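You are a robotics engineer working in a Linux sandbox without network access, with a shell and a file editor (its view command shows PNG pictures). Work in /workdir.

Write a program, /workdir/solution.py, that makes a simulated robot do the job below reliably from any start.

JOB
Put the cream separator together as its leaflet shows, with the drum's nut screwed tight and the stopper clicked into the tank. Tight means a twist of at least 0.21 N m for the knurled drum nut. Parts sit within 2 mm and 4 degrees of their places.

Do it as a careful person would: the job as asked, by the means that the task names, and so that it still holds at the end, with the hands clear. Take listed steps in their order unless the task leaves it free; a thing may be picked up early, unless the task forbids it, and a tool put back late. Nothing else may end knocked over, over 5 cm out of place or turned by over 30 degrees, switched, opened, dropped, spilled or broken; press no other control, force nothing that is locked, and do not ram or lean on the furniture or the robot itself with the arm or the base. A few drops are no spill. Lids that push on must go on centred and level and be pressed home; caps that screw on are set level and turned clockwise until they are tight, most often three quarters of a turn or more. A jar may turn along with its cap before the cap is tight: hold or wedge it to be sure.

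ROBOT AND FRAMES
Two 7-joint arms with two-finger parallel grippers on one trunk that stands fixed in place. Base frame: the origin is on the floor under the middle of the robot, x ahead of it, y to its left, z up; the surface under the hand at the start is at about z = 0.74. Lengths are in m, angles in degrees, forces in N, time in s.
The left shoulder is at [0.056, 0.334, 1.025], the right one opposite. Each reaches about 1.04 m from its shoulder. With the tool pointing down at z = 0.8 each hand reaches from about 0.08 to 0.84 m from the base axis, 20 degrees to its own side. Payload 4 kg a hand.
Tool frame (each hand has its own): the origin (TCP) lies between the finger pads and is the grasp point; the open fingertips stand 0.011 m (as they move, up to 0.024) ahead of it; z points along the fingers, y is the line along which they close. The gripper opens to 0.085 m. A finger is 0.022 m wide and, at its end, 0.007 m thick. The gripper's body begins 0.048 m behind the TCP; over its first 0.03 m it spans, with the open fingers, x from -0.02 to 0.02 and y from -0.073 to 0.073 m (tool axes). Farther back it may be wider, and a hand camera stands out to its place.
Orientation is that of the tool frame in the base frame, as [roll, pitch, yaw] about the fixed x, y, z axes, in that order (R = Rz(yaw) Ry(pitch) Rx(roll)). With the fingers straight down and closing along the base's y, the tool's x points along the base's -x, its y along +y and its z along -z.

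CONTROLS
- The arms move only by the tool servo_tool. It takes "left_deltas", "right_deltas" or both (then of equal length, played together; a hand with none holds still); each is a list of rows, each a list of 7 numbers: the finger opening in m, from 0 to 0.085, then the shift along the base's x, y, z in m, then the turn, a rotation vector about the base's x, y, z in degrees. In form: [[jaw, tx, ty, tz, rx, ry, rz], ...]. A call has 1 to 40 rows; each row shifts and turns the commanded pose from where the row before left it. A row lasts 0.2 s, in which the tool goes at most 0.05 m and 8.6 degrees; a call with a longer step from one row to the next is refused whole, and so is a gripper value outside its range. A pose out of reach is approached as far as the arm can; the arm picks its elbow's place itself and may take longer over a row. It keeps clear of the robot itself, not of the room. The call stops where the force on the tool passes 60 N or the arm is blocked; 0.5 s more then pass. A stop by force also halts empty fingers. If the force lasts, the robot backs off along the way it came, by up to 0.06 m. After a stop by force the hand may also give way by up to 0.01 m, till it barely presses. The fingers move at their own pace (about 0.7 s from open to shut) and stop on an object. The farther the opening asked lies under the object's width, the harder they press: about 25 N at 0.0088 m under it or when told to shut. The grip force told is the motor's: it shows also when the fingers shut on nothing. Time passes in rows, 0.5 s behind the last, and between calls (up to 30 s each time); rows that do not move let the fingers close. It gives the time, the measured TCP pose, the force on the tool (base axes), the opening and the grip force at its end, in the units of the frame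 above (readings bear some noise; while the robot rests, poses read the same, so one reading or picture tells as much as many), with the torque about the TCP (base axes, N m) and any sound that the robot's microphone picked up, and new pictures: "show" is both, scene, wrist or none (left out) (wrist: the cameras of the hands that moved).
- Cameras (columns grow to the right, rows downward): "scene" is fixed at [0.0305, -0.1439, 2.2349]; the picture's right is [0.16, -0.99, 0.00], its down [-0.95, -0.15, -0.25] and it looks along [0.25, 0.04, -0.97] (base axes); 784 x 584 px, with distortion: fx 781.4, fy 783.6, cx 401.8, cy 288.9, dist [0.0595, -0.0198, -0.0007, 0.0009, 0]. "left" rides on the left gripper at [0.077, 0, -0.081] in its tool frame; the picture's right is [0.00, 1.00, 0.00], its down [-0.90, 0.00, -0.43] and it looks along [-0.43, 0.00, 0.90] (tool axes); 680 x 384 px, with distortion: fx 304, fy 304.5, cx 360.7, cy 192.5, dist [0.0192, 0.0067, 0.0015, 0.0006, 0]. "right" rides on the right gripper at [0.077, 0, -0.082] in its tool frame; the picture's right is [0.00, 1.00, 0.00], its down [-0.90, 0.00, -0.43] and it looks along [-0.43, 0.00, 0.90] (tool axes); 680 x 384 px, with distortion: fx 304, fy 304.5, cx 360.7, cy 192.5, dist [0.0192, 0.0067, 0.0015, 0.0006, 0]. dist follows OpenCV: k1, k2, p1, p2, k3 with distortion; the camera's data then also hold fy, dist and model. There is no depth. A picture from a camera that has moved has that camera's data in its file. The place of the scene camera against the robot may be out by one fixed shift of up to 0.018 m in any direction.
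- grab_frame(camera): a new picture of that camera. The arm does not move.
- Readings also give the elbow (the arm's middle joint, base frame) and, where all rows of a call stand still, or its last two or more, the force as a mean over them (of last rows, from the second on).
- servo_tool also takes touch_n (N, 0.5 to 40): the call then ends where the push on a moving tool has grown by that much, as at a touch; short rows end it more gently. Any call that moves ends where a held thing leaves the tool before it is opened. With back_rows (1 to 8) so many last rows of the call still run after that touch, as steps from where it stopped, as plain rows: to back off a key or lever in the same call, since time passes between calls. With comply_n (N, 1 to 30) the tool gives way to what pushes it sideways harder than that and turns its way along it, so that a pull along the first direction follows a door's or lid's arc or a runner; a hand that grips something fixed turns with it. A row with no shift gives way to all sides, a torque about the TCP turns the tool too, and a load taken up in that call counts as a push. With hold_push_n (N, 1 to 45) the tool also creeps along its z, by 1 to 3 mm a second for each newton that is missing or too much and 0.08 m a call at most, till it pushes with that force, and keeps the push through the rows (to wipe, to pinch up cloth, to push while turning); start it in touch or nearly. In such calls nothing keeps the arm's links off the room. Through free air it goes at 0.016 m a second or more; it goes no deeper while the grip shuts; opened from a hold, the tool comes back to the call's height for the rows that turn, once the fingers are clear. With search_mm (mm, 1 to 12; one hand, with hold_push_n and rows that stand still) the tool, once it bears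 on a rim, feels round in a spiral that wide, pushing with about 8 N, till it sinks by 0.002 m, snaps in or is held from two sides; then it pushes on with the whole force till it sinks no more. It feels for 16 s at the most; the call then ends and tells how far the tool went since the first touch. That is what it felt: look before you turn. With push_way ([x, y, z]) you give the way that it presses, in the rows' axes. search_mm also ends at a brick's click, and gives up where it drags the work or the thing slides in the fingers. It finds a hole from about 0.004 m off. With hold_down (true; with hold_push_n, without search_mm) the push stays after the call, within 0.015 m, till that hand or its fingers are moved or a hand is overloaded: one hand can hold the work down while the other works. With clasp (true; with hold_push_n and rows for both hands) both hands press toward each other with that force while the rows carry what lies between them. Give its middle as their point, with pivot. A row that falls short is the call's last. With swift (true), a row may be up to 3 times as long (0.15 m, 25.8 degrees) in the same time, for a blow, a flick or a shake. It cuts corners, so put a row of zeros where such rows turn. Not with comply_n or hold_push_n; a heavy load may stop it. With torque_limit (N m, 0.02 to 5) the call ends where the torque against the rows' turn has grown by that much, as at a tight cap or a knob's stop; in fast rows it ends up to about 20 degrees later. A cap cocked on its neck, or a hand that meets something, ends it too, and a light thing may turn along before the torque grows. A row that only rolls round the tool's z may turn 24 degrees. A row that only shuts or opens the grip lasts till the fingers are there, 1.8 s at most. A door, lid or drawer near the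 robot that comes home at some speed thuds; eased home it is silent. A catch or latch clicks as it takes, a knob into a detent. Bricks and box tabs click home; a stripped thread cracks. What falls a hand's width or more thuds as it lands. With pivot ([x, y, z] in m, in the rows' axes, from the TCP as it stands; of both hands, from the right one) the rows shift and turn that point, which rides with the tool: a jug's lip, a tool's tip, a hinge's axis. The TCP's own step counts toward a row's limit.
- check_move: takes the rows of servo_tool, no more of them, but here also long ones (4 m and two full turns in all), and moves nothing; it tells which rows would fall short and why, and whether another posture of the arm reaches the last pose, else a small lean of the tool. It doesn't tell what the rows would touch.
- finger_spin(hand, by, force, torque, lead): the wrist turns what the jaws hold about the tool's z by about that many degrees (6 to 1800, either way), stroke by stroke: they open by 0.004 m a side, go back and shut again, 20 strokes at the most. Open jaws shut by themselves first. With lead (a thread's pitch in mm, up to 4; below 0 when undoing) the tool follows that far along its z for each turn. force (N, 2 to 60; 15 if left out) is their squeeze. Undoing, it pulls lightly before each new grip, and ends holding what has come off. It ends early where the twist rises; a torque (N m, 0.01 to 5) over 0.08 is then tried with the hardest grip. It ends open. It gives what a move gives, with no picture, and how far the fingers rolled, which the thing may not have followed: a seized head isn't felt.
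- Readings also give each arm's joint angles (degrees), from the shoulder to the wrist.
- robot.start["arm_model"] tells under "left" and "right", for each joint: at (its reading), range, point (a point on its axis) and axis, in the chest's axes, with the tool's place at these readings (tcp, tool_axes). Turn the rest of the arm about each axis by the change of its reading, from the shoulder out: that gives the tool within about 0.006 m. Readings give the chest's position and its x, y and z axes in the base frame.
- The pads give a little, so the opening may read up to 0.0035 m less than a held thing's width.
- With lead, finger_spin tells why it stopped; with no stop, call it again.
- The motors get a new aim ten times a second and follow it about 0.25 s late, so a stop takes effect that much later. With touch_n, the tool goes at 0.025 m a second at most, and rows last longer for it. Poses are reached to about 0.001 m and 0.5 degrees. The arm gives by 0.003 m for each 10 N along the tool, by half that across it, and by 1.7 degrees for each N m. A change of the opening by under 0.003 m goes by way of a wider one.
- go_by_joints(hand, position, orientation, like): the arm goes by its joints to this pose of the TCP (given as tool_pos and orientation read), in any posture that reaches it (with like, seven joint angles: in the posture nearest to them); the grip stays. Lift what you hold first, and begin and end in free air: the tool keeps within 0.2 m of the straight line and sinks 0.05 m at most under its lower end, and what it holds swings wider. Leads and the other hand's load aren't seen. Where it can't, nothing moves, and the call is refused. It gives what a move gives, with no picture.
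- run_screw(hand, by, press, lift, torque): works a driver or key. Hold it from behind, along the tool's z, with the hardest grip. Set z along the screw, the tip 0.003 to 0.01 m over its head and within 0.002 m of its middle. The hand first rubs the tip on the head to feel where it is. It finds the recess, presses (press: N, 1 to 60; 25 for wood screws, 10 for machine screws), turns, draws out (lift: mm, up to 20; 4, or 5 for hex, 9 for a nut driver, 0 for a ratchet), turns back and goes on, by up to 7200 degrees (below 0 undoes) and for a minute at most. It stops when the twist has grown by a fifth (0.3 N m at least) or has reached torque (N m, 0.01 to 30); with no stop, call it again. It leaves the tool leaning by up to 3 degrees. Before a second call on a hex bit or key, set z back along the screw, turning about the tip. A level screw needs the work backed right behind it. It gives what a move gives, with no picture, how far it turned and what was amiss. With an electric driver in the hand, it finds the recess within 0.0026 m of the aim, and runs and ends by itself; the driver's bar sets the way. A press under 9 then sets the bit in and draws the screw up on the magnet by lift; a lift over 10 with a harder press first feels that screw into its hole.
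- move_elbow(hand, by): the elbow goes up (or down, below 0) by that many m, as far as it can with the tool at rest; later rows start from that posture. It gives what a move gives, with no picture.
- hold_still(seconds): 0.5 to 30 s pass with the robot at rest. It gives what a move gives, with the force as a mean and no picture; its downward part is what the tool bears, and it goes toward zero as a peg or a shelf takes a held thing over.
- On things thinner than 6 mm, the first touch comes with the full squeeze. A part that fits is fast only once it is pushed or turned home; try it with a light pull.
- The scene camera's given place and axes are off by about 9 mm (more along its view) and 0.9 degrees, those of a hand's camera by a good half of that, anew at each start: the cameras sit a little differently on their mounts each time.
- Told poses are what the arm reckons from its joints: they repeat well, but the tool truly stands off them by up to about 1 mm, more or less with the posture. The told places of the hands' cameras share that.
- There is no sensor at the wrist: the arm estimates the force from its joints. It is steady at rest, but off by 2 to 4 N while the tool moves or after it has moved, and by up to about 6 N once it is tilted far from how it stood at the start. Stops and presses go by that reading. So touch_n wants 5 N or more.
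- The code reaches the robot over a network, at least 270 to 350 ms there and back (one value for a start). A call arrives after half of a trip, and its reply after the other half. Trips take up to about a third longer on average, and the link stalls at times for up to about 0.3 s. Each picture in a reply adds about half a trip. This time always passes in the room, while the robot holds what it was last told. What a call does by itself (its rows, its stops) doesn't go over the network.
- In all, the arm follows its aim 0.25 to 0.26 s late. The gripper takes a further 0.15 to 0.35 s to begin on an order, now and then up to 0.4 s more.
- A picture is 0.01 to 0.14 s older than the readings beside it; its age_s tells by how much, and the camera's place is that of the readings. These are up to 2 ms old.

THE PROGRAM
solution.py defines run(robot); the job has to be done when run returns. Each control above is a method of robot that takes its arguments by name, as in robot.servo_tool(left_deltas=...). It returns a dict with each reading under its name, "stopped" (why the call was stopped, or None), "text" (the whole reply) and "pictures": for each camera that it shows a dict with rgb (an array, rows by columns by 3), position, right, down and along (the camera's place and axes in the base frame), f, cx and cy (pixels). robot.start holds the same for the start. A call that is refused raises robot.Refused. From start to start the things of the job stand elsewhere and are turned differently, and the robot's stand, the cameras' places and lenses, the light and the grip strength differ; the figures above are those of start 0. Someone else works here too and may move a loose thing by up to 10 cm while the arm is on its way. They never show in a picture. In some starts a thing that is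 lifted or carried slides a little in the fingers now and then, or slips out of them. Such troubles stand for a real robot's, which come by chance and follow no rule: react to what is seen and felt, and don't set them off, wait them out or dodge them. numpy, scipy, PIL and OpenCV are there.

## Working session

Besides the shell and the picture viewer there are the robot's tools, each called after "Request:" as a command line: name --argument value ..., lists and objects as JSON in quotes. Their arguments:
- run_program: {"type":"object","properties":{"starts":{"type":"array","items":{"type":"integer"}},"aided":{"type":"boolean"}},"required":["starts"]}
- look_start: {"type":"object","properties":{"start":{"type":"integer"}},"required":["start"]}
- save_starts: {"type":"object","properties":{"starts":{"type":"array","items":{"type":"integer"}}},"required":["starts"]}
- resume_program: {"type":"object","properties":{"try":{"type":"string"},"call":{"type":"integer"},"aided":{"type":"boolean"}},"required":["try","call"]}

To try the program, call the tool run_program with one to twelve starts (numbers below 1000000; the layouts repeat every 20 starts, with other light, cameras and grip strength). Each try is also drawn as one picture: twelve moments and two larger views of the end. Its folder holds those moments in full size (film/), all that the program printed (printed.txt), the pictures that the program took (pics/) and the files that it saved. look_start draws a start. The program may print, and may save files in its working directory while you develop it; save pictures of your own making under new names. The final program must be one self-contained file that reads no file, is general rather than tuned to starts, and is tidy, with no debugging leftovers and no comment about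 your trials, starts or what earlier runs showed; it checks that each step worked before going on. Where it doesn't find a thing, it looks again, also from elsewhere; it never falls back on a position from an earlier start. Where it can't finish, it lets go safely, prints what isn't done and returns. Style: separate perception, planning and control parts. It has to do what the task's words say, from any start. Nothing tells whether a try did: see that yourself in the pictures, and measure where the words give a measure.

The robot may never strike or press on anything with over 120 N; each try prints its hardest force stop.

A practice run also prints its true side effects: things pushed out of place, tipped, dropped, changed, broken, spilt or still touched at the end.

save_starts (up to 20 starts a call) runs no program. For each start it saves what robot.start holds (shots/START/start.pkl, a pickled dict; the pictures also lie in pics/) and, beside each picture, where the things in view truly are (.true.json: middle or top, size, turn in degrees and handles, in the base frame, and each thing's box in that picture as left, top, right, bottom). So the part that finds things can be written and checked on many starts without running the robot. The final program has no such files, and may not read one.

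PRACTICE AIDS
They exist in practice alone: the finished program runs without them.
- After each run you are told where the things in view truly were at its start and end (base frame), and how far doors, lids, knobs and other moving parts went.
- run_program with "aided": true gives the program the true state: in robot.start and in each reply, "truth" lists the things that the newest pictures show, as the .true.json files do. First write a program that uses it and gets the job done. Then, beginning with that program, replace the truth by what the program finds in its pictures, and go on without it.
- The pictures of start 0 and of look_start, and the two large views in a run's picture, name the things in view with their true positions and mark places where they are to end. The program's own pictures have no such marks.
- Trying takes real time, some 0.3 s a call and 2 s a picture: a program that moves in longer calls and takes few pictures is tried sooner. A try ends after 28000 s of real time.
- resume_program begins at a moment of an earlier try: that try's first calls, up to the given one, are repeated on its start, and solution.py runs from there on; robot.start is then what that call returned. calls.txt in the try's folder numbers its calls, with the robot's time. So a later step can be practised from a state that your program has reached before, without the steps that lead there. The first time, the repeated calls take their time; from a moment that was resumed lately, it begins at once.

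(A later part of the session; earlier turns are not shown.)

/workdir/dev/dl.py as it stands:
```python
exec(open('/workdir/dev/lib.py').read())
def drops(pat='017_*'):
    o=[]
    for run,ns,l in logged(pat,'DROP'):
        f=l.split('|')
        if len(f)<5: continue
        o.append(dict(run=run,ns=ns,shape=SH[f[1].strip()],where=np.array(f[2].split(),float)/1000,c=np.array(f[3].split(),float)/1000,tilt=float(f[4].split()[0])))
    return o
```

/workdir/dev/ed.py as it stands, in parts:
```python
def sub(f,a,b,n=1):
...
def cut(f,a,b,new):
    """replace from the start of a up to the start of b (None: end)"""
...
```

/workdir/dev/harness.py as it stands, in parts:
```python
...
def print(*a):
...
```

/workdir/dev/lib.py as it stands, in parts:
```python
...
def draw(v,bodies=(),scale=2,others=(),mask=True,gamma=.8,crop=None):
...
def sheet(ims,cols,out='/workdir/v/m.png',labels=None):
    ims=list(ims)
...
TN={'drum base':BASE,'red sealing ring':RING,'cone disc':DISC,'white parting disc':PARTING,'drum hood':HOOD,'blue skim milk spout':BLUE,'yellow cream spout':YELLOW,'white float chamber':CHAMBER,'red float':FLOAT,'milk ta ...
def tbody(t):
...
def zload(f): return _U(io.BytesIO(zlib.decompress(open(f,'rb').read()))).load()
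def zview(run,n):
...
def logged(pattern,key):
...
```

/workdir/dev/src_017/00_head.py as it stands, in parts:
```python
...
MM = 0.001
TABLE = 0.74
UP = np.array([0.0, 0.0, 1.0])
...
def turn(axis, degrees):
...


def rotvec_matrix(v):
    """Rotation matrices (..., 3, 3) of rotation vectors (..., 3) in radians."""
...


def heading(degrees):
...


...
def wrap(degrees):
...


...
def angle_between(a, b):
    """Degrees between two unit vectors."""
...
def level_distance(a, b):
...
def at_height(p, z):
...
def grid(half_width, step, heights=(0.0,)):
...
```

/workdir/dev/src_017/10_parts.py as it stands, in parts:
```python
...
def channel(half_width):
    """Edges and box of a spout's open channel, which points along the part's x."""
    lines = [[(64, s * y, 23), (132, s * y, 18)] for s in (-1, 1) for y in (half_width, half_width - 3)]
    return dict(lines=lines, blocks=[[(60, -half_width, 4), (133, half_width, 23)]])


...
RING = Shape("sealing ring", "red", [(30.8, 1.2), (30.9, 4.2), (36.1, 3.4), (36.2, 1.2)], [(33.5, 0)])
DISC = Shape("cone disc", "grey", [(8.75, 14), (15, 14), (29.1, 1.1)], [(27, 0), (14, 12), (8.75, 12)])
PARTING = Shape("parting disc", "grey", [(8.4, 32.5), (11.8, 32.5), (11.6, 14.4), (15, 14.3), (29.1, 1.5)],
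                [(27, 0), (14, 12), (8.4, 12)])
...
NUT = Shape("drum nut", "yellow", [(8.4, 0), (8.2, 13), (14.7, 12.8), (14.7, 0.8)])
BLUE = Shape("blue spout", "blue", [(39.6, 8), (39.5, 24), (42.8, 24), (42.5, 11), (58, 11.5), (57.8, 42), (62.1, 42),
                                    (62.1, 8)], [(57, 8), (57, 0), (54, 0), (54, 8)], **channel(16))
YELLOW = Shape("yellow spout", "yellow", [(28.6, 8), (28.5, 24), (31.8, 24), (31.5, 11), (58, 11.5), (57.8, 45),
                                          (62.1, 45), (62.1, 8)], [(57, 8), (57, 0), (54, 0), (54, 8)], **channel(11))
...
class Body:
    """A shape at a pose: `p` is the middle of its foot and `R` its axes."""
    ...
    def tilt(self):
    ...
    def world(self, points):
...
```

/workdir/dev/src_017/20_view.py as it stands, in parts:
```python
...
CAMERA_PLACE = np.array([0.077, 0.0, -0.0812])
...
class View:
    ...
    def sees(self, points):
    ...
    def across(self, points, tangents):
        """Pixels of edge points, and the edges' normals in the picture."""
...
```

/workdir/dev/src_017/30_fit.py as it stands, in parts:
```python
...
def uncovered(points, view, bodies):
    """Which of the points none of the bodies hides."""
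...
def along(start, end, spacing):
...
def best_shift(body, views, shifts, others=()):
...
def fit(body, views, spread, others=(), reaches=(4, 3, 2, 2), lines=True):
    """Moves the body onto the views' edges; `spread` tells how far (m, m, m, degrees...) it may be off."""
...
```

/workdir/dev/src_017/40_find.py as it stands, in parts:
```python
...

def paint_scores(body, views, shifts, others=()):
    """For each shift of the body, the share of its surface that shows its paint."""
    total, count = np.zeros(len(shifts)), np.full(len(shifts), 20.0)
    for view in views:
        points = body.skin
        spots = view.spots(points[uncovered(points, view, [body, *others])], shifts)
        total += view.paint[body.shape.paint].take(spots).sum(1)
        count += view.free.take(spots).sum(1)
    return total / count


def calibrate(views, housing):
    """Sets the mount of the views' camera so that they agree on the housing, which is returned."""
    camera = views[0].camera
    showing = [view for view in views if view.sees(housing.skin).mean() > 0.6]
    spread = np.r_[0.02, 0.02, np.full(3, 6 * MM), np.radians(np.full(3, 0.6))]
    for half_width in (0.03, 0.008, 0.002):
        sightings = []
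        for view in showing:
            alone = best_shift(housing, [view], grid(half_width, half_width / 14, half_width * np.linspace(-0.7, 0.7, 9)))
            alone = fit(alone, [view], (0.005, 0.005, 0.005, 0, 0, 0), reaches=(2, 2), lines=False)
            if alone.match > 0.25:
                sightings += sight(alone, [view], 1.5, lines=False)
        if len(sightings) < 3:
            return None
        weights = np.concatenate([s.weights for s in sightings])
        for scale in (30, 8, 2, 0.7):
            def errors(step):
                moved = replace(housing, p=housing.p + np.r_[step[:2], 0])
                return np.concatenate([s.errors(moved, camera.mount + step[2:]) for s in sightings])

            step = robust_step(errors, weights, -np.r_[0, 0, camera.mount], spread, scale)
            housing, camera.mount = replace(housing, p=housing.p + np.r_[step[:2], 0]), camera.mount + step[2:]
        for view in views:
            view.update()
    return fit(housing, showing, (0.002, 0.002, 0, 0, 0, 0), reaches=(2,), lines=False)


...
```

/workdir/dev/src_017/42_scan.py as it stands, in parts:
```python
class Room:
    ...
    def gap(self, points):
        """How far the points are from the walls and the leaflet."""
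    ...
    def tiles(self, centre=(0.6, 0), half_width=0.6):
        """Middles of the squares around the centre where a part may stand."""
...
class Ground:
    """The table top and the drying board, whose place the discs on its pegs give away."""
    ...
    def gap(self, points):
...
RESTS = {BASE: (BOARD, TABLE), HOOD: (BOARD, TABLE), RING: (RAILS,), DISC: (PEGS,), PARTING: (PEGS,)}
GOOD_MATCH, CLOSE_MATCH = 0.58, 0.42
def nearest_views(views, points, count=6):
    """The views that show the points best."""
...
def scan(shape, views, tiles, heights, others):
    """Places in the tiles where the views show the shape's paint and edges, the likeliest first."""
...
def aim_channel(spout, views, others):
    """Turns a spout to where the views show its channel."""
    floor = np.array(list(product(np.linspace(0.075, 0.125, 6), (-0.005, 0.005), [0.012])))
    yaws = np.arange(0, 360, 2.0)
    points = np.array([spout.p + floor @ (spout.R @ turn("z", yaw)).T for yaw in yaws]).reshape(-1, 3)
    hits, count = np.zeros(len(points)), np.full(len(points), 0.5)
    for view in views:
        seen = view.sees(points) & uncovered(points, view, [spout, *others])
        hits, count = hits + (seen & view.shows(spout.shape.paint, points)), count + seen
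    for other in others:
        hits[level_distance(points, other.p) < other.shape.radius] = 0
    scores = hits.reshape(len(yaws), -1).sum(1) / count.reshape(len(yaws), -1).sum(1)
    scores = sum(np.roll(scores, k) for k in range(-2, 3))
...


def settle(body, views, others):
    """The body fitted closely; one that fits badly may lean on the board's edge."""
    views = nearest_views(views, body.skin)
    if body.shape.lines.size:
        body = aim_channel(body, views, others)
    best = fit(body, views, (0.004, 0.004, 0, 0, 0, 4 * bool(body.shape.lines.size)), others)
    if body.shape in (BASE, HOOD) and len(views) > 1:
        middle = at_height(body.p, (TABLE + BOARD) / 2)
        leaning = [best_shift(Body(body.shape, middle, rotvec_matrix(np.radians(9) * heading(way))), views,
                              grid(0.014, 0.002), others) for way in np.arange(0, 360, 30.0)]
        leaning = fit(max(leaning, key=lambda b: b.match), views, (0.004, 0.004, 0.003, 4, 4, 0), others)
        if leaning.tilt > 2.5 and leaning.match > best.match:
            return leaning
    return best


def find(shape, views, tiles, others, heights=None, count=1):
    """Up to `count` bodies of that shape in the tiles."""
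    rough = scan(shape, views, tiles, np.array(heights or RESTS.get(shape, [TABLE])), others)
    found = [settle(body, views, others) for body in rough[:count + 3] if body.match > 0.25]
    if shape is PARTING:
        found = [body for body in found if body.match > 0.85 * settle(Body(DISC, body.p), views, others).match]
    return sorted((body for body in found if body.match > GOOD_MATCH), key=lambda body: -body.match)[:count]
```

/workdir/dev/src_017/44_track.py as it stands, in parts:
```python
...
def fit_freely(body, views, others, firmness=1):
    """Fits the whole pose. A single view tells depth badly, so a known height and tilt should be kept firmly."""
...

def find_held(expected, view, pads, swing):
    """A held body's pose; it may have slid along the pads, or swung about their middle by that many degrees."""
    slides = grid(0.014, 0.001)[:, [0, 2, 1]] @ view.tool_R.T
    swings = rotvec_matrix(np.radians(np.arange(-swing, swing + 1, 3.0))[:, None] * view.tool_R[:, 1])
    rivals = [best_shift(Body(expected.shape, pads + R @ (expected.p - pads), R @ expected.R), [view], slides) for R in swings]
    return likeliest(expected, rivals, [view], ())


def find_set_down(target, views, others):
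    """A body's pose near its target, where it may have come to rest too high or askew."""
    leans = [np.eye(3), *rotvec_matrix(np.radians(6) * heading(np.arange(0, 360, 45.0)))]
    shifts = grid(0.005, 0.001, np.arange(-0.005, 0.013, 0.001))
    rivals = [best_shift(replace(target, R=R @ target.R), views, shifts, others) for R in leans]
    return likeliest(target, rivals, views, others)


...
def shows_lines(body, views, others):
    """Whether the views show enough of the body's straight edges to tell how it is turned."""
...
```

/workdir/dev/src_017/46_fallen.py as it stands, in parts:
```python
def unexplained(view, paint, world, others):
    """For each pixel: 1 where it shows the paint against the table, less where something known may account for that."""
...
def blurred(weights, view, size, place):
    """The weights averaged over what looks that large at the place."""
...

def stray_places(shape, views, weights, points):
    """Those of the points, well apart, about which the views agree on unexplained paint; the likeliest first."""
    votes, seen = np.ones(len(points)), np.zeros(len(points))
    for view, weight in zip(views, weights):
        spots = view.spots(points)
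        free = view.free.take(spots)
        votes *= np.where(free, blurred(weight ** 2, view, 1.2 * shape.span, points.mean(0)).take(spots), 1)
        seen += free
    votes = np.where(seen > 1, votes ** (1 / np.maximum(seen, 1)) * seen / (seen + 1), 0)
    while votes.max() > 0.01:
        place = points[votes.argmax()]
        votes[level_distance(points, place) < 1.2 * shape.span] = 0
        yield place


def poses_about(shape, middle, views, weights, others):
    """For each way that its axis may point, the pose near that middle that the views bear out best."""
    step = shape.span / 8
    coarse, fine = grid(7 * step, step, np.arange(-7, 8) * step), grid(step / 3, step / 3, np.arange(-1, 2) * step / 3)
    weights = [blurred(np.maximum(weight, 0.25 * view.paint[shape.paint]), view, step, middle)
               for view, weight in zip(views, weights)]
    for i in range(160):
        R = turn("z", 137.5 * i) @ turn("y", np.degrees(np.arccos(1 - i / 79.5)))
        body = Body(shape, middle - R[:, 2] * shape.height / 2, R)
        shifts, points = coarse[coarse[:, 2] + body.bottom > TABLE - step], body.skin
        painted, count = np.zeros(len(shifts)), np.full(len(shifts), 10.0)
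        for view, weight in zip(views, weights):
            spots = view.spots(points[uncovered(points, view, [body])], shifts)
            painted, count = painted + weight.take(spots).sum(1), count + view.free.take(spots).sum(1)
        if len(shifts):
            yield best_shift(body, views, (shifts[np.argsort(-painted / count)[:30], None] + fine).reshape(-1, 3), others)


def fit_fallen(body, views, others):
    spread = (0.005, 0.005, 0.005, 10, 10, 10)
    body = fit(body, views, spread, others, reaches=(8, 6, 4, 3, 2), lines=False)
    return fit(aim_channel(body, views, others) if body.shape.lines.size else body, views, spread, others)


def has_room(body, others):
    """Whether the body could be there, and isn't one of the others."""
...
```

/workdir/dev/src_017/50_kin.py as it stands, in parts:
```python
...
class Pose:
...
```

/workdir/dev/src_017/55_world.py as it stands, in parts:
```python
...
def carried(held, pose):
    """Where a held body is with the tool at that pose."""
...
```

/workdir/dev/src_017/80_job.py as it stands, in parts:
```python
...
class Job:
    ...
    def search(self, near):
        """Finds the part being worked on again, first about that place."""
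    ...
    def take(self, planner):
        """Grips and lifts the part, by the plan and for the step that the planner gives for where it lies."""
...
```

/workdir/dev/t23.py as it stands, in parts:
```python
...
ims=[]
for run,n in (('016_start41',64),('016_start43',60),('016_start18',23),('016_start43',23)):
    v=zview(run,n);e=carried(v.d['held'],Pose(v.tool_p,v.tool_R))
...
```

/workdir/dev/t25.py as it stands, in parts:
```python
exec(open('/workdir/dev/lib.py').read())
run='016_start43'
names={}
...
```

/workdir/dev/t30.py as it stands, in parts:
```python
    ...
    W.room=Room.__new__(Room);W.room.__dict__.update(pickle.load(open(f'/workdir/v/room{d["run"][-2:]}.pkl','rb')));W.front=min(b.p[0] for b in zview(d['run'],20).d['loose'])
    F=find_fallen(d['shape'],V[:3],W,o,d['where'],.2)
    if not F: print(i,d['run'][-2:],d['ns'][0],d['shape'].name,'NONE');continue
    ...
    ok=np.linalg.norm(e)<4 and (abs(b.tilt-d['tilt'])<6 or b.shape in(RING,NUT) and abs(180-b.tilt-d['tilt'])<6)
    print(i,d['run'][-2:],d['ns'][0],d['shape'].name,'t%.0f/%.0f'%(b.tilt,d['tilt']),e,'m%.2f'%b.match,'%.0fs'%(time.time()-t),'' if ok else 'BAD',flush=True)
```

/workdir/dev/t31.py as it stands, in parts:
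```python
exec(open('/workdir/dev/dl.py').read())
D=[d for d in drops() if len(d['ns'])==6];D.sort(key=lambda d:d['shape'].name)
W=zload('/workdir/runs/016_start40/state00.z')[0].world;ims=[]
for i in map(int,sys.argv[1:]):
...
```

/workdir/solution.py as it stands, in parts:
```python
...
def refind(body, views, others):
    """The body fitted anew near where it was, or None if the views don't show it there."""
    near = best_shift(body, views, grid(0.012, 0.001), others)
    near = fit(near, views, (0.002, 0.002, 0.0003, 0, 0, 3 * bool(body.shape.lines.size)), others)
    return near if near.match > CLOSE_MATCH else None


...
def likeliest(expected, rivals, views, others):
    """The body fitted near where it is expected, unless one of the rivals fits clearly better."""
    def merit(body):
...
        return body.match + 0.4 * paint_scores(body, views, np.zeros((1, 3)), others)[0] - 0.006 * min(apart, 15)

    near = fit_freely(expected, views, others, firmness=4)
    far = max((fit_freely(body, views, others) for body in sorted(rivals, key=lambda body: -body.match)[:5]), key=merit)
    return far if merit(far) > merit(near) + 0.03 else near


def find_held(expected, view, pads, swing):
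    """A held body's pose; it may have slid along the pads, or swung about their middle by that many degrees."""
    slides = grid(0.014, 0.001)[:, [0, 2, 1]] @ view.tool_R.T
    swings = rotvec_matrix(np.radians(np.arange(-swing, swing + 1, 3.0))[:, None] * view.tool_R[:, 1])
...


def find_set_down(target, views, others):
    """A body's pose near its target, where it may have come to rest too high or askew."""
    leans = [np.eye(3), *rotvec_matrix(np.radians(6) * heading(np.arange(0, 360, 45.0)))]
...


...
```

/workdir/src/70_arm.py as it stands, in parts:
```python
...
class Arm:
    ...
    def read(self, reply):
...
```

```bash
cd /workdir; export OMP_NUM_THREADS=1 OPENBLAS_NUM_THREADS=1; cat > /tmp/t.py <<'E'
exec(open('/workdir/dev/dl.py').read())
ims=[]
for run,n in (('016_start40',55),('016_start18',114),('016_start43',52),('016_start40',58),('016_start41',53),('016_start19',64)):
    v=zview(run,n);b=v.d['part'];t=[t for t in v.d['truth'] if TN.get(t['name']) is b.shape][0]
    b=replace(b,R=turn('z',t['yaw']));b=fit(b,[v],(.002,.002,.001,0,0,0),v.d['stack'],lines=False)
    ims.append(draw(v,[b],3,crop=(b.world(np.array([.09,0,.02])),230),others=v.d['stack']));print(t['yaw'],t['size'])
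sheet(ims,3)
E
python /tmp/t.py
```

```text
132.0 [0.195, 0.124, 0.042]
133.0 [0.195, 0.124, 0.042]
135.0 [0.195, 0.124, 0.042]
-135.0 [0.195, 0.124, 0.045]
134.0 [0.195, 0.124, 0.042]
134.0 [0.195, 0.124, 0.042]
```

View /workdir/v/m.png

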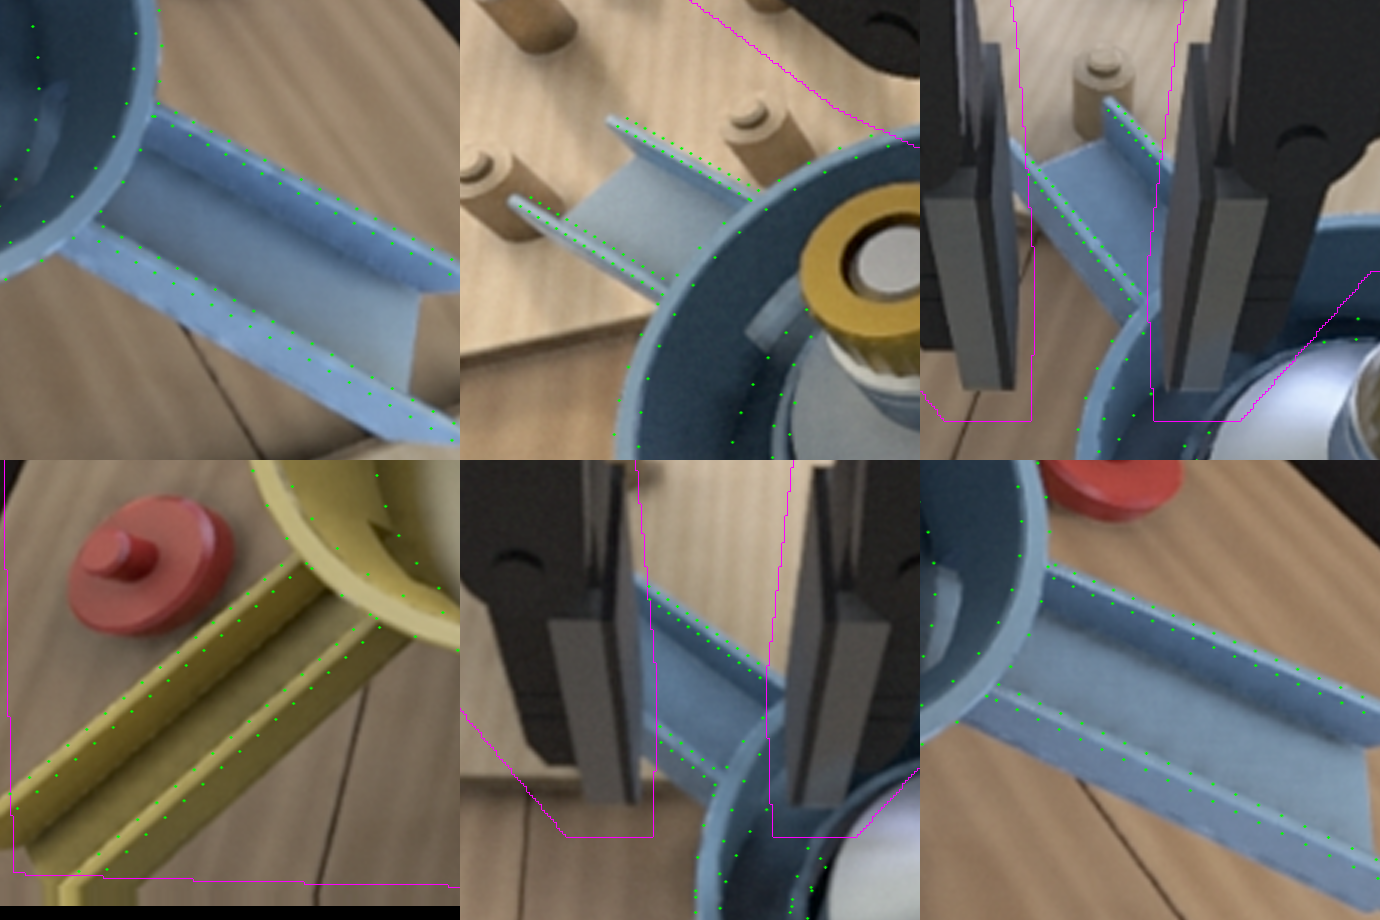

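```bash
cd /workdir; export OMP_NUM_THREADS=1 OPENBLAS_NUM_THREADS=1; cat > /tmp/t.py <<'E'
exec(open('/workdir/dev/dl.py').read())
sh={'b':BLUE,'y':YELLOW}[sys.argv[1]];S=[]
for f in sorted(glob.glob('/workdir/runs/01[67]_*/view*.z')):
    d=zload(f)
    if not d['loose']: continue
    T=[t for t in d['truth'] or [] if TN.get(t['name']) is sh and t['tilt']<1]
    if not T: continue
    b=tbody(T[0])
    if np.linalg.norm(b.world(np.array([.1,0,.02]))-d['p']-d['R']@CAMERA_PLACE)>.27: continue
    v=zview(f.split('/')[-2],int(f[-5:-2]));o=[x for x in d['stack']+d['loose'] if x.shape is not sh and x.shape is not getattr(d['part'],'shape',None)]
    P=b.world(along(np.array([.064,0,.02]),np.array([.13,0,.02]),.004)[0])
    if (v.sees(P)&uncovered(P,v,[b,*o])).mean()<.6: continue
    b=fit(b,[v],(.001,.001,.0003,0,0,0),o,lines=False)
    if b.match>.6: S.append((v,b,o))
print(len(S))
ys=np.arange(4,21,.25);zs=np.arange(-2,28,.25);xs=np.linspace(68,128,16);ims=[];best=[]
for sl in (0,.04,.06,.08,.1,.12,.15):
    A=np.zeros((len(zs),len(ys)));N=A*0+1
    for v,b,o in S:
        for s in (-1,1):
            P=np.stack(np.broadcast_arrays(xs[None,None],s*ys[None,:,None],zs[:,None,None]-sl*(xs-98)[None,None]),-1)*MM
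            W=b.world(P.reshape(-1,3));c=b.world(np.c_[xs,0*xs+s*13,0*xs+15]*MM);ok=v.sees(c)&uncovered(c,v,[b,*o])
            px,n=v.across(W,np.tile(b.R[:,0],(len(W),1)));px=px.astype('float32').reshape(-1,16,2);n=n.astype('float32').reshape(-1,16,2)
            g=np.linalg.norm(cv2.remap(v.smooth,px+.5*n,None,1)-cv2.remap(v.smooth,px-.5*n,None,1),axis=-1).reshape(len(zs),len(ys),16)
            A+=((g/(g+.06))*ok).sum(-1);N+=ok.sum()
    A/=N;ims.append(cv2.resize(cv2.applyColorMap(np.uint8(np.clip((A-.2)/.45,0,1)*255)[::-1],cv2.COLORMAP_JET)[:,:,::-1],None,fx=3,fy=3))
    mx=(A==cv2.dilate(A,np.ones((9,7))));k=np.argwhere(mx);k=k[np.argsort(-A[mx])][:5]
    print(sl,[(ys[j],zs[i],round(A[i,j],3)) for i,j in k])
sheet(ims,7,out=f'/workdir/v/{sys.argv[1]}.png')
E
(python /tmp/t.py b > /tmp/a.txt 2>&1 & python /tmp/t.py y > /tmp/b.txt 2>&1; wait); cat /tmp/a.txt /tmp/b.txt | sed 's/np.float64//g'; python -c "
import cv2,numpy as np;cv2.imwrite('/workdir/v/m.png',np.vstack([cv2.imread('/workdir/v/b.png'),cv2.imread('/workdir/v/y.png')]))"
```

```text
28
0 [((16.0), (21.75), (0.697)), ((13.0), (21.5), (0.679)), ((16.75), (9.5), (0.673)), ((15.0), (5.0), (0.636)), ((17.75), (14.25), (0.63))]
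0.04 [((16.0), (21.75), (0.72)), ((13.0), (21.5), (0.702)), ((16.75), (9.5), (0.686)), ((15.0), (5.0), (0.647)), ((17.75), (15.0), (0.635))]
0.06 [((16.0), (21.75), (0.725)), ((13.0), (21.75), (0.707)), ((16.75), (9.75), (0.688)), ((15.0), (5.0), (0.651)), ((18.0), (14.75), (0.638))]
0.08 [((16.0), (22.0), (0.725)), ((13.0), (21.75), (0.704)), ((16.75), (9.75), (0.687)), ((15.0), (5.0), (0.653)), ((17.75), (15.0), (0.635))]
0.1 [((16.0), (22.0), (0.718)), ((13.0), (21.75), (0.695)), ((16.75), (9.75), (0.683)), ((15.0), (4.75), (0.653)), ((17.75), (15.25), (0.63))]
0.12 [((16.0), (22.0), (0.706)), ((13.0), (21.75), (0.679)), ((16.75), (9.75), (0.677)), ((15.0), (4.5), (0.652)), ((17.75), (14.75), (0.624))]
0.15 [((16.0), (21.5), (0.686)), ((16.75), (10.0), (0.667)), ((13.0), (21.75), (0.649)), ((15.0), (4.25), (0.647)), ((10.25), (11.25), (0.521))]
25
0 [((8.0), (21.75), (0.715)), ((10.5), (21.25), (0.702)), ((9.25), (19.5), (0.691)), ((13.0), (13.5), (0.684)), ((11.75), (9.75), (0.672))]
0.04 [((8.0), (21.75), (0.75)), ((11.0), (21.75), (0.734)), ((9.0), (24.0), (0.71)), ((9.25), (19.25), (0.71)), ((13.25), (13.25), (0.695))]
0.06 [((8.0), (21.75), (0.755)), ((11.0), (21.75), (0.744)), ((9.25), (19.25), (0.715)), ((9.0), (24.0), (0.715)), ((13.75), (14.0), (0.7))]
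0.08 [((8.0), (21.5), (0.754)), ((11.0), (21.75), (0.749)), ((9.25), (19.25), (0.713)), ((9.0), (24.0), (0.71)), ((13.75), (14.0), (0.7))]
0.1 [((11.0), (21.75), (0.745)), ((8.0), (21.75), (0.743)), ((9.5), (19.0), (0.704)), ((13.75), (14.0), (0.697)), ((11.75), (9.5), (0.683))]
0.12 [((8.25), (21.75), (0.734)), ((11.0), (21.75), (0.734)), ((9.5), (19.25), (0.696)), ((9.5), (24.25), (0.695)), ((13.75), (13.75), (0.692))]
0.15 [((11.0), (21.75), (0.715)), ((8.25), (21.5), (0.713)), ((13.25), (13.0), (0.676)), ((11.75), (9.75), (0.66)), ((9.5), (3.5), (0.644))]
```

View /workdir/v/m.png

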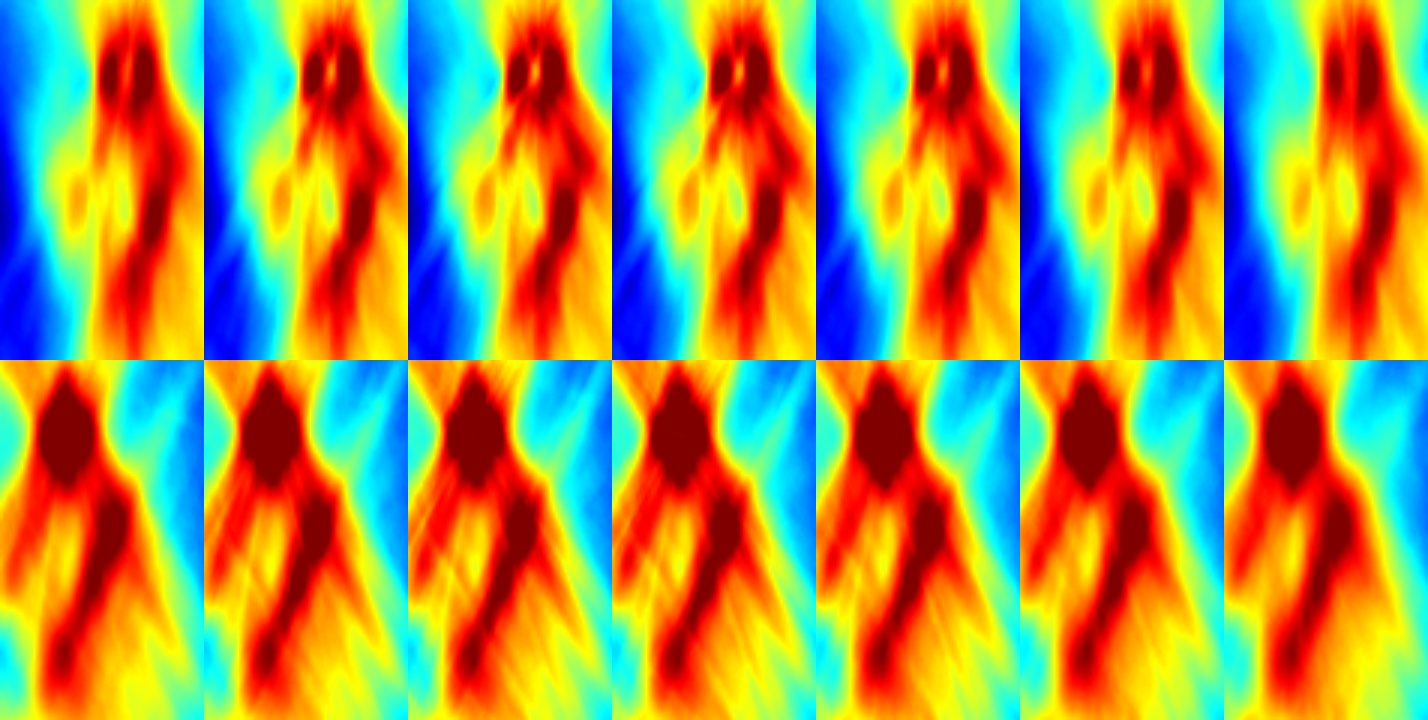

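```bash
cd /workdir; export OMP_NUM_THREADS=1 OPENBLAS_NUM_THREADS=1
sed -i 's/\[(64, s \* y, 23), (132, s \* y, 18)\]/[(64, s * y, 24.2), (132, s * y, 19.4)]/; s/(133, half_width, 23)/(133, half_width, 24)/' src/10_parts.py
cat > dev/t32.py <<'E'
exec(open('/workdir/dev/dl.py').read())
def twist(body,views,others):
    R=[fit(replace(body,R=body.R@turn('z',a)),views,(.0005,.0005,.0003,0,0,1),others,reaches=(2,1.5)) for a in (-4.5,-3,-1.5,0,1.5,3,4.5)]
    return max(R,key=lambda b:b.match)
for key in ('find_set_down','find_held'):
  for run,ns,l in logged('016*',key):
    if 'spout' not in l: continue
    V=[zview(run,n) for n in ns];v=V[0];b=v.d['part'];t=[t for t in v.d['truth'] if TN.get(t['name']) is b.shape][0]
    o=v.d['stack'] if key=='find_set_down' else []
    if key=='find_held': b=carried(v.d['held'],Pose(v.tool_p,v.tool_R))
    E=[];E2=[]
    for a in (-3,0,3):
        r=fit_freely(replace(b,R=b.R@turn('z',t['yaw']-b.yaw+a)),V,o,4 if t['tilt']<2 else 1);E.append(wrap(r.yaw-t['yaw']));E2.append(wrap(twist(r,V,o).yaw-t['yaw']))
    print(key[5:9],run[-2:],ns,b.shape.name[:4],np.array(E),np.array(E2),shows_lines(r,V,o))
E
python dev/t32.py
```

```text
set_ 18 [114] blue [-3.   0.5  1.8] [0.5 0.5 0.5] True
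set_ 18 [117] yell [-1.6 -0.1  4. ] [-0.1 -0.1 -0.1] True
set_ 19 [64] blue [-4.2  0.   1.5] [0. 0. 0.] True
set_ 19 [67] yell [-1.8 -0.2  3.3] [-0.2 -0.2 -0.2] True
set_ 40 [55] blue [-1.9 -0.2  3.2] [-0.2 -0.2 -0.2] True
set_ 40 [58] yell [-1.5  0.1  4. ] [0.1 0.1 0. ] True
set_ 41 [53] blue [-2.1 -0.1  3.8] [-0.1 -0.1 -0.1] True
set_ 41 [56] yell [-1.6 -0.2  3. ] [-0.2 -0.2 -0.2] True
set_ 41 [59] yell [-2.   1.7  4.4] [-0.2 -0.2 -0.2] True
set_ 43 [52] blue [-1.4  0.1  3.9] [0.1 0.1 0.1] True
set_ 43 [55] yell [-2.3 -0.4  1.5] [-0.4 -0.4 -0.4] True
held 18 [113] blue [-2.4  0.7  2.2] [0.7 0.7 0.7] True
held 18 [116] yell [-3.2  0.4  2.7] [0.3 0.4 0.9] False
held 19 [60] blue [-2.4 -2.3  0.2] [0.2 0.7 0.1] False
held 19 [61] blue [-2.7 -0.3  1.7] [ 0.1 -0.3 -0.2] False
held 19 [62] blue [-0.6  1.5  4.6] [-0.5 -0.3 -0.3] False
held 19 [63] blue [-2.3 -0.3  1.9] [-0.4 -0.3 -0. ] False
held 19 [66] yell [-2.9  0.   3. ] [-7.4  4.5 -1.5] False
held 40 [54] blue [-2.   1.4  3.1] [-0.7  0.1  3.1] False
held 40 [57] yell [-2.5 -0.2  1.8] [-2.5 -2.7 -2.6] False
held 41 [52] blue [-1.4  0.2  2.5] [ 0.2  4.6 -0. ] False
held 41 [55] yell [-2.9  0.1  3.1] [-2.9  1.6  1.6] False
held 41 [58] yell [-2.  -0.2  1.9] [-0.1  1.5  1.8] False
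held 43 [51] blue [-1.8 -0.1  1.9] [-0.1 -0.1  0.1] False
held 43 [54] yell [-1.7  0.7  3.2] [-0.2 -0.2  0.6] False
```

```bash
cd /workdir; export OMP_NUM_THREADS=1 OPENBLAS_NUM_THREADS=1
cat > src/44_track.py <<'E'


def refind(body, views, others):
    """The body fitted anew near where it was, or None if the views don't show it there."""
    near = best_shift(body, views, grid(0.012, 0.001), others)
    near = fit(near, views, (0.002, 0.002, 0.0003, 0, 0, 0), others, lines=False)
    return trim_channel(near, views, others) if near.match > CLOSE_MATCH else None


def fit_freely(body, views, others, firmness=1):
    """Fits place and tilt. A single view tells depth badly, so a known height and tilt should be kept firmly."""
    spread = (0.002, 0.002, *np.divide((0.002, 2, 2), firmness), 0)
    return fit(body, views, spread, others, reaches=(5, 4, 3, 2, 2), lines=False)


def likeliest(expected, rivals, views, others):
    """The body fitted near where it is expected, unless one of the rivals fits clearly better."""
    def merit(body):
        apart = np.linalg.norm(body.middle - expected.middle) / MM + angle_between(body.R[:, 2], expected.R[:, 2])
        return body.match + 0.4 * paint_scores(body, views, UNMOVED, others)[0] - 0.006 * min(apart, 15)

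    near = fit_freely(expected, views, others, firmness=4)
    far = max((fit_freely(body, views, others) for body in sorted(rivals, key=lambda body: -body.match)[:5]), key=merit)
    return trim_channel(far if merit(far) > merit(near) + 0.03 else near, views, others)


def find_held(expected, view, pads, swing):
    """A held body's pose; it may have slid along the pads, or swung about their middle by that many degrees."""
    slides = grid(0.014, 0.001)[:, [0, 2, 1]] @ view.tool_R.T
    swings = rotvec_matrix(np.radians(np.arange(-swing, swing + 1, 3.0))[:, None] * view.tool_R[:, 1])
    rivals = [best_shift(Body(expected.shape, pads + R @ (expected.p - pads), R @ expected.R), [view], slides) for R in swings]
    return likeliest(expected, rivals, [view], ())


def find_set_down(target, views, others):
    """A body's pose near its target, where it may have come to rest too high or askew."""
    leans = [np.eye(3), *rotvec_matrix(np.radians(6) * heading(np.arange(0, 360, 45.0)))]
    shifts = grid(0.005, 0.001, np.arange(-0.005, 0.013, 0.001))
    rivals = [best_shift(replace(target, R=R @ target.R), views, shifts, others) for R in leans]
    return likeliest(target, rivals, views, others)


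def in_place(body, target):
    off = body.middle - target.middle
    turned = body.shape.lines.size and abs(wrap(body.yaw - target.yaw)) > 2.2
    return np.hypot(*off[:2]) < 0.0022 and abs(off[2]) < 0.0032 and body.tilt < 3 and not turned
E
cat > /tmp/e.py <<'E'
exec(open('/workdir/dev/ed.py').read())
sub('src/00_head.py','SIDES = ','UNMOVED = np.zeros((1, 3))\nSIDES = ')
cut('src/40_find.py','def paint_scores','def calibrate','''def paint_scores(body, views, shifts, others=(), weights=None):
    """For each shift of the body, the share of its surface that shows its paint, or the mean of the pixels' weights."""
    total, count, points = np.zeros(len(shifts)), np.full(len(shifts), 20.0), body.skin
    for view, weight in zip(views, weights or [view.paint[body.shape.paint] for view in views]):
        spots = view.spots(points[uncovered(points, view, [body, *others])], shifts)
        total += weight.take(spots).sum(1)
        count += view.free.take(spots).sum(1)
    return total / count


''')
f='src/42_scan.py'
sub(f,'''    return replace(spout, R=spout.R @ turn("z", yaws[scores.argmax()]))
''','''    return replace(spout, R=spout.R @ turn("z", yaws[scores.argmax()]))


def shows_channel(body, views, others):
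    """Whether the views show enough of a spout's channel to tell how it is turned."""
    if not body.shape.lines.size:
        return False
    points = body.world(np.vstack([along(*line, 0.005)[0] for line in body.shape.lines]))
    return any((view.sees(points) & uncovered(points, view, [body, *others])).mean() > 0.35 for view in views)


def trim_channel(body, views, others):
    """Turns a spout onto the edges of its channel; these lie so close that the fit needs many starts."""
    if not shows_channel(body, views, others):
        return body
    turned = (replace(body, R=body.R @ turn("z", yaw)) for yaw in np.arange(-9, 9.1, 1.5))
    return max((fit(start, views, (0.0005, 0.0005, 0.0003, 0, 0, 1), others, reaches=(2, 1.5)) for start in turned),
               key=lambda spout: spout.match)
''')
sub(f,'''    if body.shape.lines.size:
        body = aim_channel(body, views, others)
    best = fit(body, views, (0.004, 0.004, 0, 0, 0, 4 * bool(body.shape.lines.size)), others)
''','''    best = fit(body, views, (0.004, 0.004, 0, 0, 0, 0), others, lines=False)
    if body.shape.lines.size:
        return trim_channel(aim_channel(best, views, others), views, others)
''')
sub(f,'def find(shape, views, tiles, others, heights=None, count=1):\n    """Up to `count` bodies of that shape in the tiles."""\n    rough = scan(shape, views, tiles, np.array(heights or RESTS.get(shape, [TABLE])), others)',
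 'def find(shape, views, tiles, others, count):\n    """Up to `count` bodies of that shape that stand in the tiles."""\n    rough = scan(shape, views, tiles, np.array(RESTS.get(shape, [TABLE])), others)')
f='src/46_fallen.py'
cut(f,'def stray_places',None,'''def stray_places(shape, views, weights, points):
    """Those of the points, well apart, about which the views agree on unexplained paint; the likeliest first."""
    votes, seen = np.ones(len(points)), np.zeros(len(points))
    for view, weight in zip(views, weights):
        spots = view.spots(points)
        free = view.free.take(spots)
        votes *= np.where(free, 0.003 + blurred(weight ** 2, view, 1.2 * shape.span, points.mean(0)).take(spots), 1)
        seen += free
    votes = np.where(seen > 1, votes ** (1 / np.maximum(seen, 1)) * seen / (seen + 1), 0)
    while votes.max() > 0.012:
        place = points[votes.argmax()]
        votes[level_distance(points, place) < 1.2 * shape.span] = 0
        yield place


def poses_about(shape, middle, views, weights, others):
    """For each way that its axis may point, the pose near that middle that the views bear out best."""
    step = shape.span / 8
    coarse, fine = grid(7 * step, step, np.arange(-7, 8) * step), grid(step / 3, step / 3, np.arange(-1, 2) * step / 3)
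    weights = [blurred(np.maximum(weight, 0.25 * view.paint[shape.paint]), view, step, middle)
               for view, weight in zip(views, weights)]
    for i in range(160):
        R = turn("z", 137.5 * i) @ turn("y", np.degrees(np.arccos(1 - i / 79.5)))
        body = Body(shape, middle - R[:, 2] * shape.height / 2, R)
        shifts = coarse[coarse[:, 2] + body.bottom > TABLE - step]
        if len(shifts):
            shifts = shifts[np.argsort(-paint_scores(body, views, shifts, (), weights))[:30]]
            yield best_shift(body, views, (shifts[:, None] + fine).reshape(-1, 3), others)


def fit_fallen(body, views, others):
    """Fits the whole pose from a rough one. A part that is alike on both faces stands on the lower one."""
    body = fit(body, views, (0.005, 0.005, 0.005, 10, 10, 10), others, reaches=(8, 6, 4, 3, 2, 2, 2), lines=False)
    if body.shape in (RING, NUT) and body.tilt > 90:
        body = replace(body, p=body.world(body.shape.height * UP), R=body.R @ turn("x", 180))
    return body


def has_room(body, others):
    """Whether the body could be there, and isn't one of the others."""
    points = body.world(body.shape.skin)
    return body.bottom > TABLE - 0.004 and all(
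        np.quantile(other.gap(points), 0.02) > -0.004 and np.linalg.norm(other.p - body.p) > 0.002 for other in others)


def find_fallen(shape, views, world, others, centre, half_width, guesses):
    """A part in any pose within that square, or at one of the guesses; else None."""
    weights = {view: unexplained(view, shape.paint, world, others) for view in views}
    top = world.stack[-1].world(world.stack[-1].shape.height * UP)
    points = grid(half_width, 0.006, np.arange(0.006, 0.14 + top[2] - TABLE, 0.008)) + at_height(centre, TABLE)
    points = points[(points[:, 2] < TABLE + 0.13) | (level_distance(points, top) < 0.08)]
    points = points[(world.room.gap(points) > 0) & (points[:, 0] > world.front - 0.1)]
    found = []

    def weigh(starts, near):
        for body in (fit_fallen(start, near, others) for start in starts):
            if body.match > CLOSE_MATCH and has_room(body, others):
                found.append((body.match + 0.4 * paint_scores(body, near, UNMOVED, others, [weights[v] for v in near])[0], body))

    weigh(guesses, views)
    for middle in islice(stray_places(shape, views, weights.values(), points), 4):
        near = nearest_views(views, middle + grid(shape.span, shape.span), 4)
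        rough = sorted(poses_about(shape, middle, near, [weights[view] for view in near], others), key=lambda body: -body.match)
        weigh(islice((body for body in rough if all(np.linalg.norm(other.p - body.p) > 0.006 for other in others)), 16), near)
        if any(merit > 0.92 for merit, _ in found):
            break
    return max(found, key=lambda pair: pair[0])[1] if found else None


def measure(body, views, world, others):
    """A rough pose fitted to close views, or None if they don't bear it out; near enough to upright is upright."""
    body = fit_fallen(best_shift(body, views, grid(0.005, 0.001, np.arange(-0.005, 0.0051, 0.001)), others), views, others)
    if body.tilt < 12:
        level = world.ground.level(body.p)
        upright = Body(body.shape, at_height(body.p, level if abs(body.p[2] - level) < 0.003 else body.p[2]))
        body = likeliest(upright, [body], views, others) if not body.shape.lines.size else body
    if body.shape.lines.size:
        body = trim_channel(aim_channel(body, views, others), views, others)
    return body if body.match > 0.5 and has_room(body, others) else None
''')
sub('dev/t30.py',"F=find_fallen(d['shape'],V[:3],W,o,d['where'],.2)","W.stack=V[0].d['stack'];W.ground=Ground([b for b in zview(d['run'],20).d['loose'] if b.shape in (DISC,PARTING)]);F=find_fallen(d['shape'],V[:3],W,o,d['where'],.2,[]);m0=F and F.match;F=F and measure(F,V[3:],W,o)\n    if F: pickle.dump((F.p,F.R),open(f'/workdir/v/fallen{i}.pkl','wb'))")
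sub('dev/t30.py',"b=F[0];","b=F;")
sub('dev/t30.py',"'m%.2f'%b.match","'m%.2f>%.2f'%(m0,b.match),'bot%.1f'%(b.bottom*1000)")
sub('dev/t30.py',"'NONE'","'NONE',m0")
E
python /tmp/e.py
(python dev/t30.py 0 2 > /tmp/a.txt 2>&1 &  python dev/t30.py 1 2 > /tmp/b.txt 2>&1; wait); sort -n /tmp/a.txt /tmp/b.txt | cut -d' ' -f1,4-
```

```text
0 blue spout t69/69 [1.  0.1 1. ] m0.72>0.74 bot740.9 8s 
1 blue spout t0/0 [-0.   0.4 -0.4] m0.88>0.85 bot739.4 7s 
2 blue spout t0/0 [1.2 0.7 0.5] m0.88>0.88 bot740.3 8s 
3 cone disc t32/32 [ 0.5 -0.5  0.7] m0.79>0.80 bot750.4 6s 
4 cone disc t48/49 [-0.1  0.1  1.1] m0.81>0.76 bot750.4 5s 
5 cone disc t31/32 [ 0.  -0.   0.6] m0.80>0.82 bot750.5 9s 
6 cone disc t0/0 [-0.6 -0.2  0.4] m0.83>0.82 bot749.4 6s 
7 cone disc t160/157 [-0.7  0.3  1.5] m0.75>0.73 bot741.8 5s 
8 cone disc t0/0 [0.4 0.6 0.8] m0.89>0.83 bot749.7 4s 
9 cone disc t32/32 [0.4 0.1 1. ] m0.78>0.78 bot750.7 5s 
10 cone disc t34/33 [-0.2 -0.1  0.4] m0.84>0.76 bot750.4 4s 
11 cone disc t32/32 [0.7 0.5 0.6] m0.77>0.78 bot750.3 6s 
12 cone disc t0/0 [0.3 0.1 0.2] m0.86>0.82 bot749.2 5s 
13 cone disc t0/0 [ 0.4 -0.3 -0.1] m0.89>0.84 bot739.9 5s 
14 cone disc t0/0 [-0.2 -0.9  0.6] m0.83>0.76 bot749.5 4s 
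15 cone disc t0/0 [-1.  -0.3  0.7] m0.89>0.80 bot749.6 4s 
16 cone disc t0/0 [-1.  -0.2  0.7] m0.86>0.86 bot740.6 3s 
17 cone disc NONE 0.5248629337545311
18 cone disc t180/180 [-1.  -0.4  2.5] m0.79>0.67 bot751.3 4s 
19 cone disc t36/37 [ 1.3 -0.6  0.9] m0.79>0.76 bot751.0 4s 
20 cone disc t14/14 [ 1.3 -0.3  1.1] m0.86>0.86 bot741.7 3s 
21 cone disc t37/61 [-99.7  48.   -5.3] m0.86>0.84 bot750.3 10s BAD
22 cone disc t58/61 [1.3 0.4 1.6] m0.69>0.68 bot750.7 14s 
23 cone disc t17/17 [ 1.3 -0.4  1.6] m0.77>0.77 bot742.2 5s 
24 cone disc t0/0 [ 1.1 -0.2  0.7] m0.80>0.75 bot749.7 5s 
25 drum base t0/0 [-0.6 -0.   0.8] m0.84>0.81 bot749.8 7s 
26 drum base t9/9 [-1.3  0.3  0.9] m0.71>0.72 bot740.8 8s 
27 drum base t112/112 [0.7 0.8 0.7] m0.65>0.68 bot740.6 22s 
28 drum hood t0/0 [-0.5 -0.2  1. ] m0.83>0.82 bot749.7 6s 
29 drum hood t122/122 [1.  0.  0.7] m0.62>0.75 bot815.1 20s 
30 drum hood t0/0 [1.2 0.1 1. ] m0.79>0.80 bot749.7 6s 
31 drum nut t0/180 [ 0.   0.4 -0. ] m0.81>0.80 bot814.5 6s 
32 drum nut t0/0 [-0.2 -0.4  0.7] m0.85>0.79 bot740.2 4s 
33 float t136/136 [ 0.3 -0.7  0.4] m0.82>0.82 bot739.8 5s 
34 float t0/0 [-0.   0.3 -0.3] m0.73>0.67 bot740.1 3s 
35 float t0/0 [-0.   0.3 -1.8] m0.79>0.77 bot813.5 6s 
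36 float t0/0 [-0.   0.7 -0.1] m0.75>0.80 bot740.3 3s 
37 float t0/0 [-0.7 -1.2 -0.5] m0.71>0.83 bot739.9 5s 
38 float t136/136 [ 0.5 -0.9  1.7] m0.69>0.71 bot741.1 22s 
39 float chamber t24/24 [ 0.9 -0.  -0.1] m0.87>0.82 bot739.4 6s 
40 float chamber t0/0 [ 0.2 -0.1  0.9] m0.85>0.77 bot740.3 6s 
41 float chamber t0/0 [0.6 0.1 1.1] m0.82>0.82 bot740.5 7s 
42 float chamber t1/2 [0.2 0.6 1.1] m0.79>0.74 bot783.4 7s 
43 float chamber t0/0 [-0.3 -0.7  0.6] m0.87>0.83 bot740.0 7s 
44 float chamber t12/12 [0.4 0.3 0.4] m0.79>0.79 bot740.4 6s 
45 milk tank t0/0 [ 0.6 -0.3  0.3] m0.87>0.84 bot740.2 6s 
46 milk tank t0/0 [-0.8 -1.1  0.2] m0.90>0.87 bot740.1 6s 
47 milk tank t26/27 [0.2 0.5 0.1] m0.56>0.81 bot739.9 21s 
48 milk tank t17/17 [-0.1  0.4  0.4] m0.54>0.76 bot763.1 24s 
49 parting disc NONE 0.5891262505012268
50 parting disc t15/15 [-0.1  0.3  0.2] m0.81>0.75 bot740.6 4s 
51 parting disc t0/0 [-0.3 -0.2  1.2] m0.82>0.87 bot815.9 10s 
52 parting disc t36/36 [0.7 0.4 0.7] m0.82>0.83 bot750.8 5s 
53 parting disc t122/120 [1.2 0.1 0.8] m0.75>0.67 bot740.1 6s 
54 sealing ring t16/18 [-0.1 -0.4  0. ] m0.85>0.84 bot750.7 5s 
55 sealing ring t41/138 [-0.   0.8  0.6] m0.83>0.77 bot741.3 7s 
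56 sealing ring t23/23 [0.1 0.1 0.8] m0.88>0.87 bot751.0 6s 
57 sealing ring t28/29 [ 0.1  0.3 -1.3] m0.85>0.81 bot749.1 4s 
58 sealing ring t17/19 [-0.  -0.1  0.5] m0.86>0.85 bot769.6 5s 
59 sealing ring t0/0 [-0.4 -0.4  0.8] m0.89>0.82 bot749.7 4s 
60 sealing ring t70/70 [1.3 0.1 1.9] m0.74>0.70 bot764.5 22s 
61 sealing ring t10/10 [1.1 0.4 0.1] m0.84>0.81 bot741.4 5s 
62 stopper t93/93 [-0.8 -1.2  1.1] m0.80>0.77 bot740.7 8s 
63 stopper t93/93 [-0.   0.7  1.3] m0.80>0.79 bot740.8 5s 
64 stopper t94/93 [0.9 0.4 1.1] m0.79>0.76 bot740.3 8s 
65 stopper t0/0 [-0.3  0.3 -0.7] m0.85>0.82 bot739.5 5s 
66 stopper t94/93 [0.1 0.  0.6] m0.82>0.79 bot739.3 5s 
67 stopper t0/0 [ 0.6  0.8 -0.5] m0.76>0.75 bot739.7 5s 
68 stopper t0/0 [-0.4 -0.6 -0.2] m0.85>0.86 bot740.0 5s 
69 yellow spout t90/90 [-0.1  0.1  1.1] m0.74>0.75 bot740.3 5s 
70 yellow spout t0/0 [0.1 0.4 1. ] m0.88>0.90 bot740.4 5s 
71 yellow spout t29/29 [-0.9  1.  -0.7] m0.87>0.75 bot739.2 5s 
72 yellow spout t0/0 [-0.4 -0.7  0.6] m0.90>0.89 bot739.9 5s 
73 yellow spout t0/0 [-0.1 -0.2  1.5] m0.86>0.86 bot740.9 4s 
```

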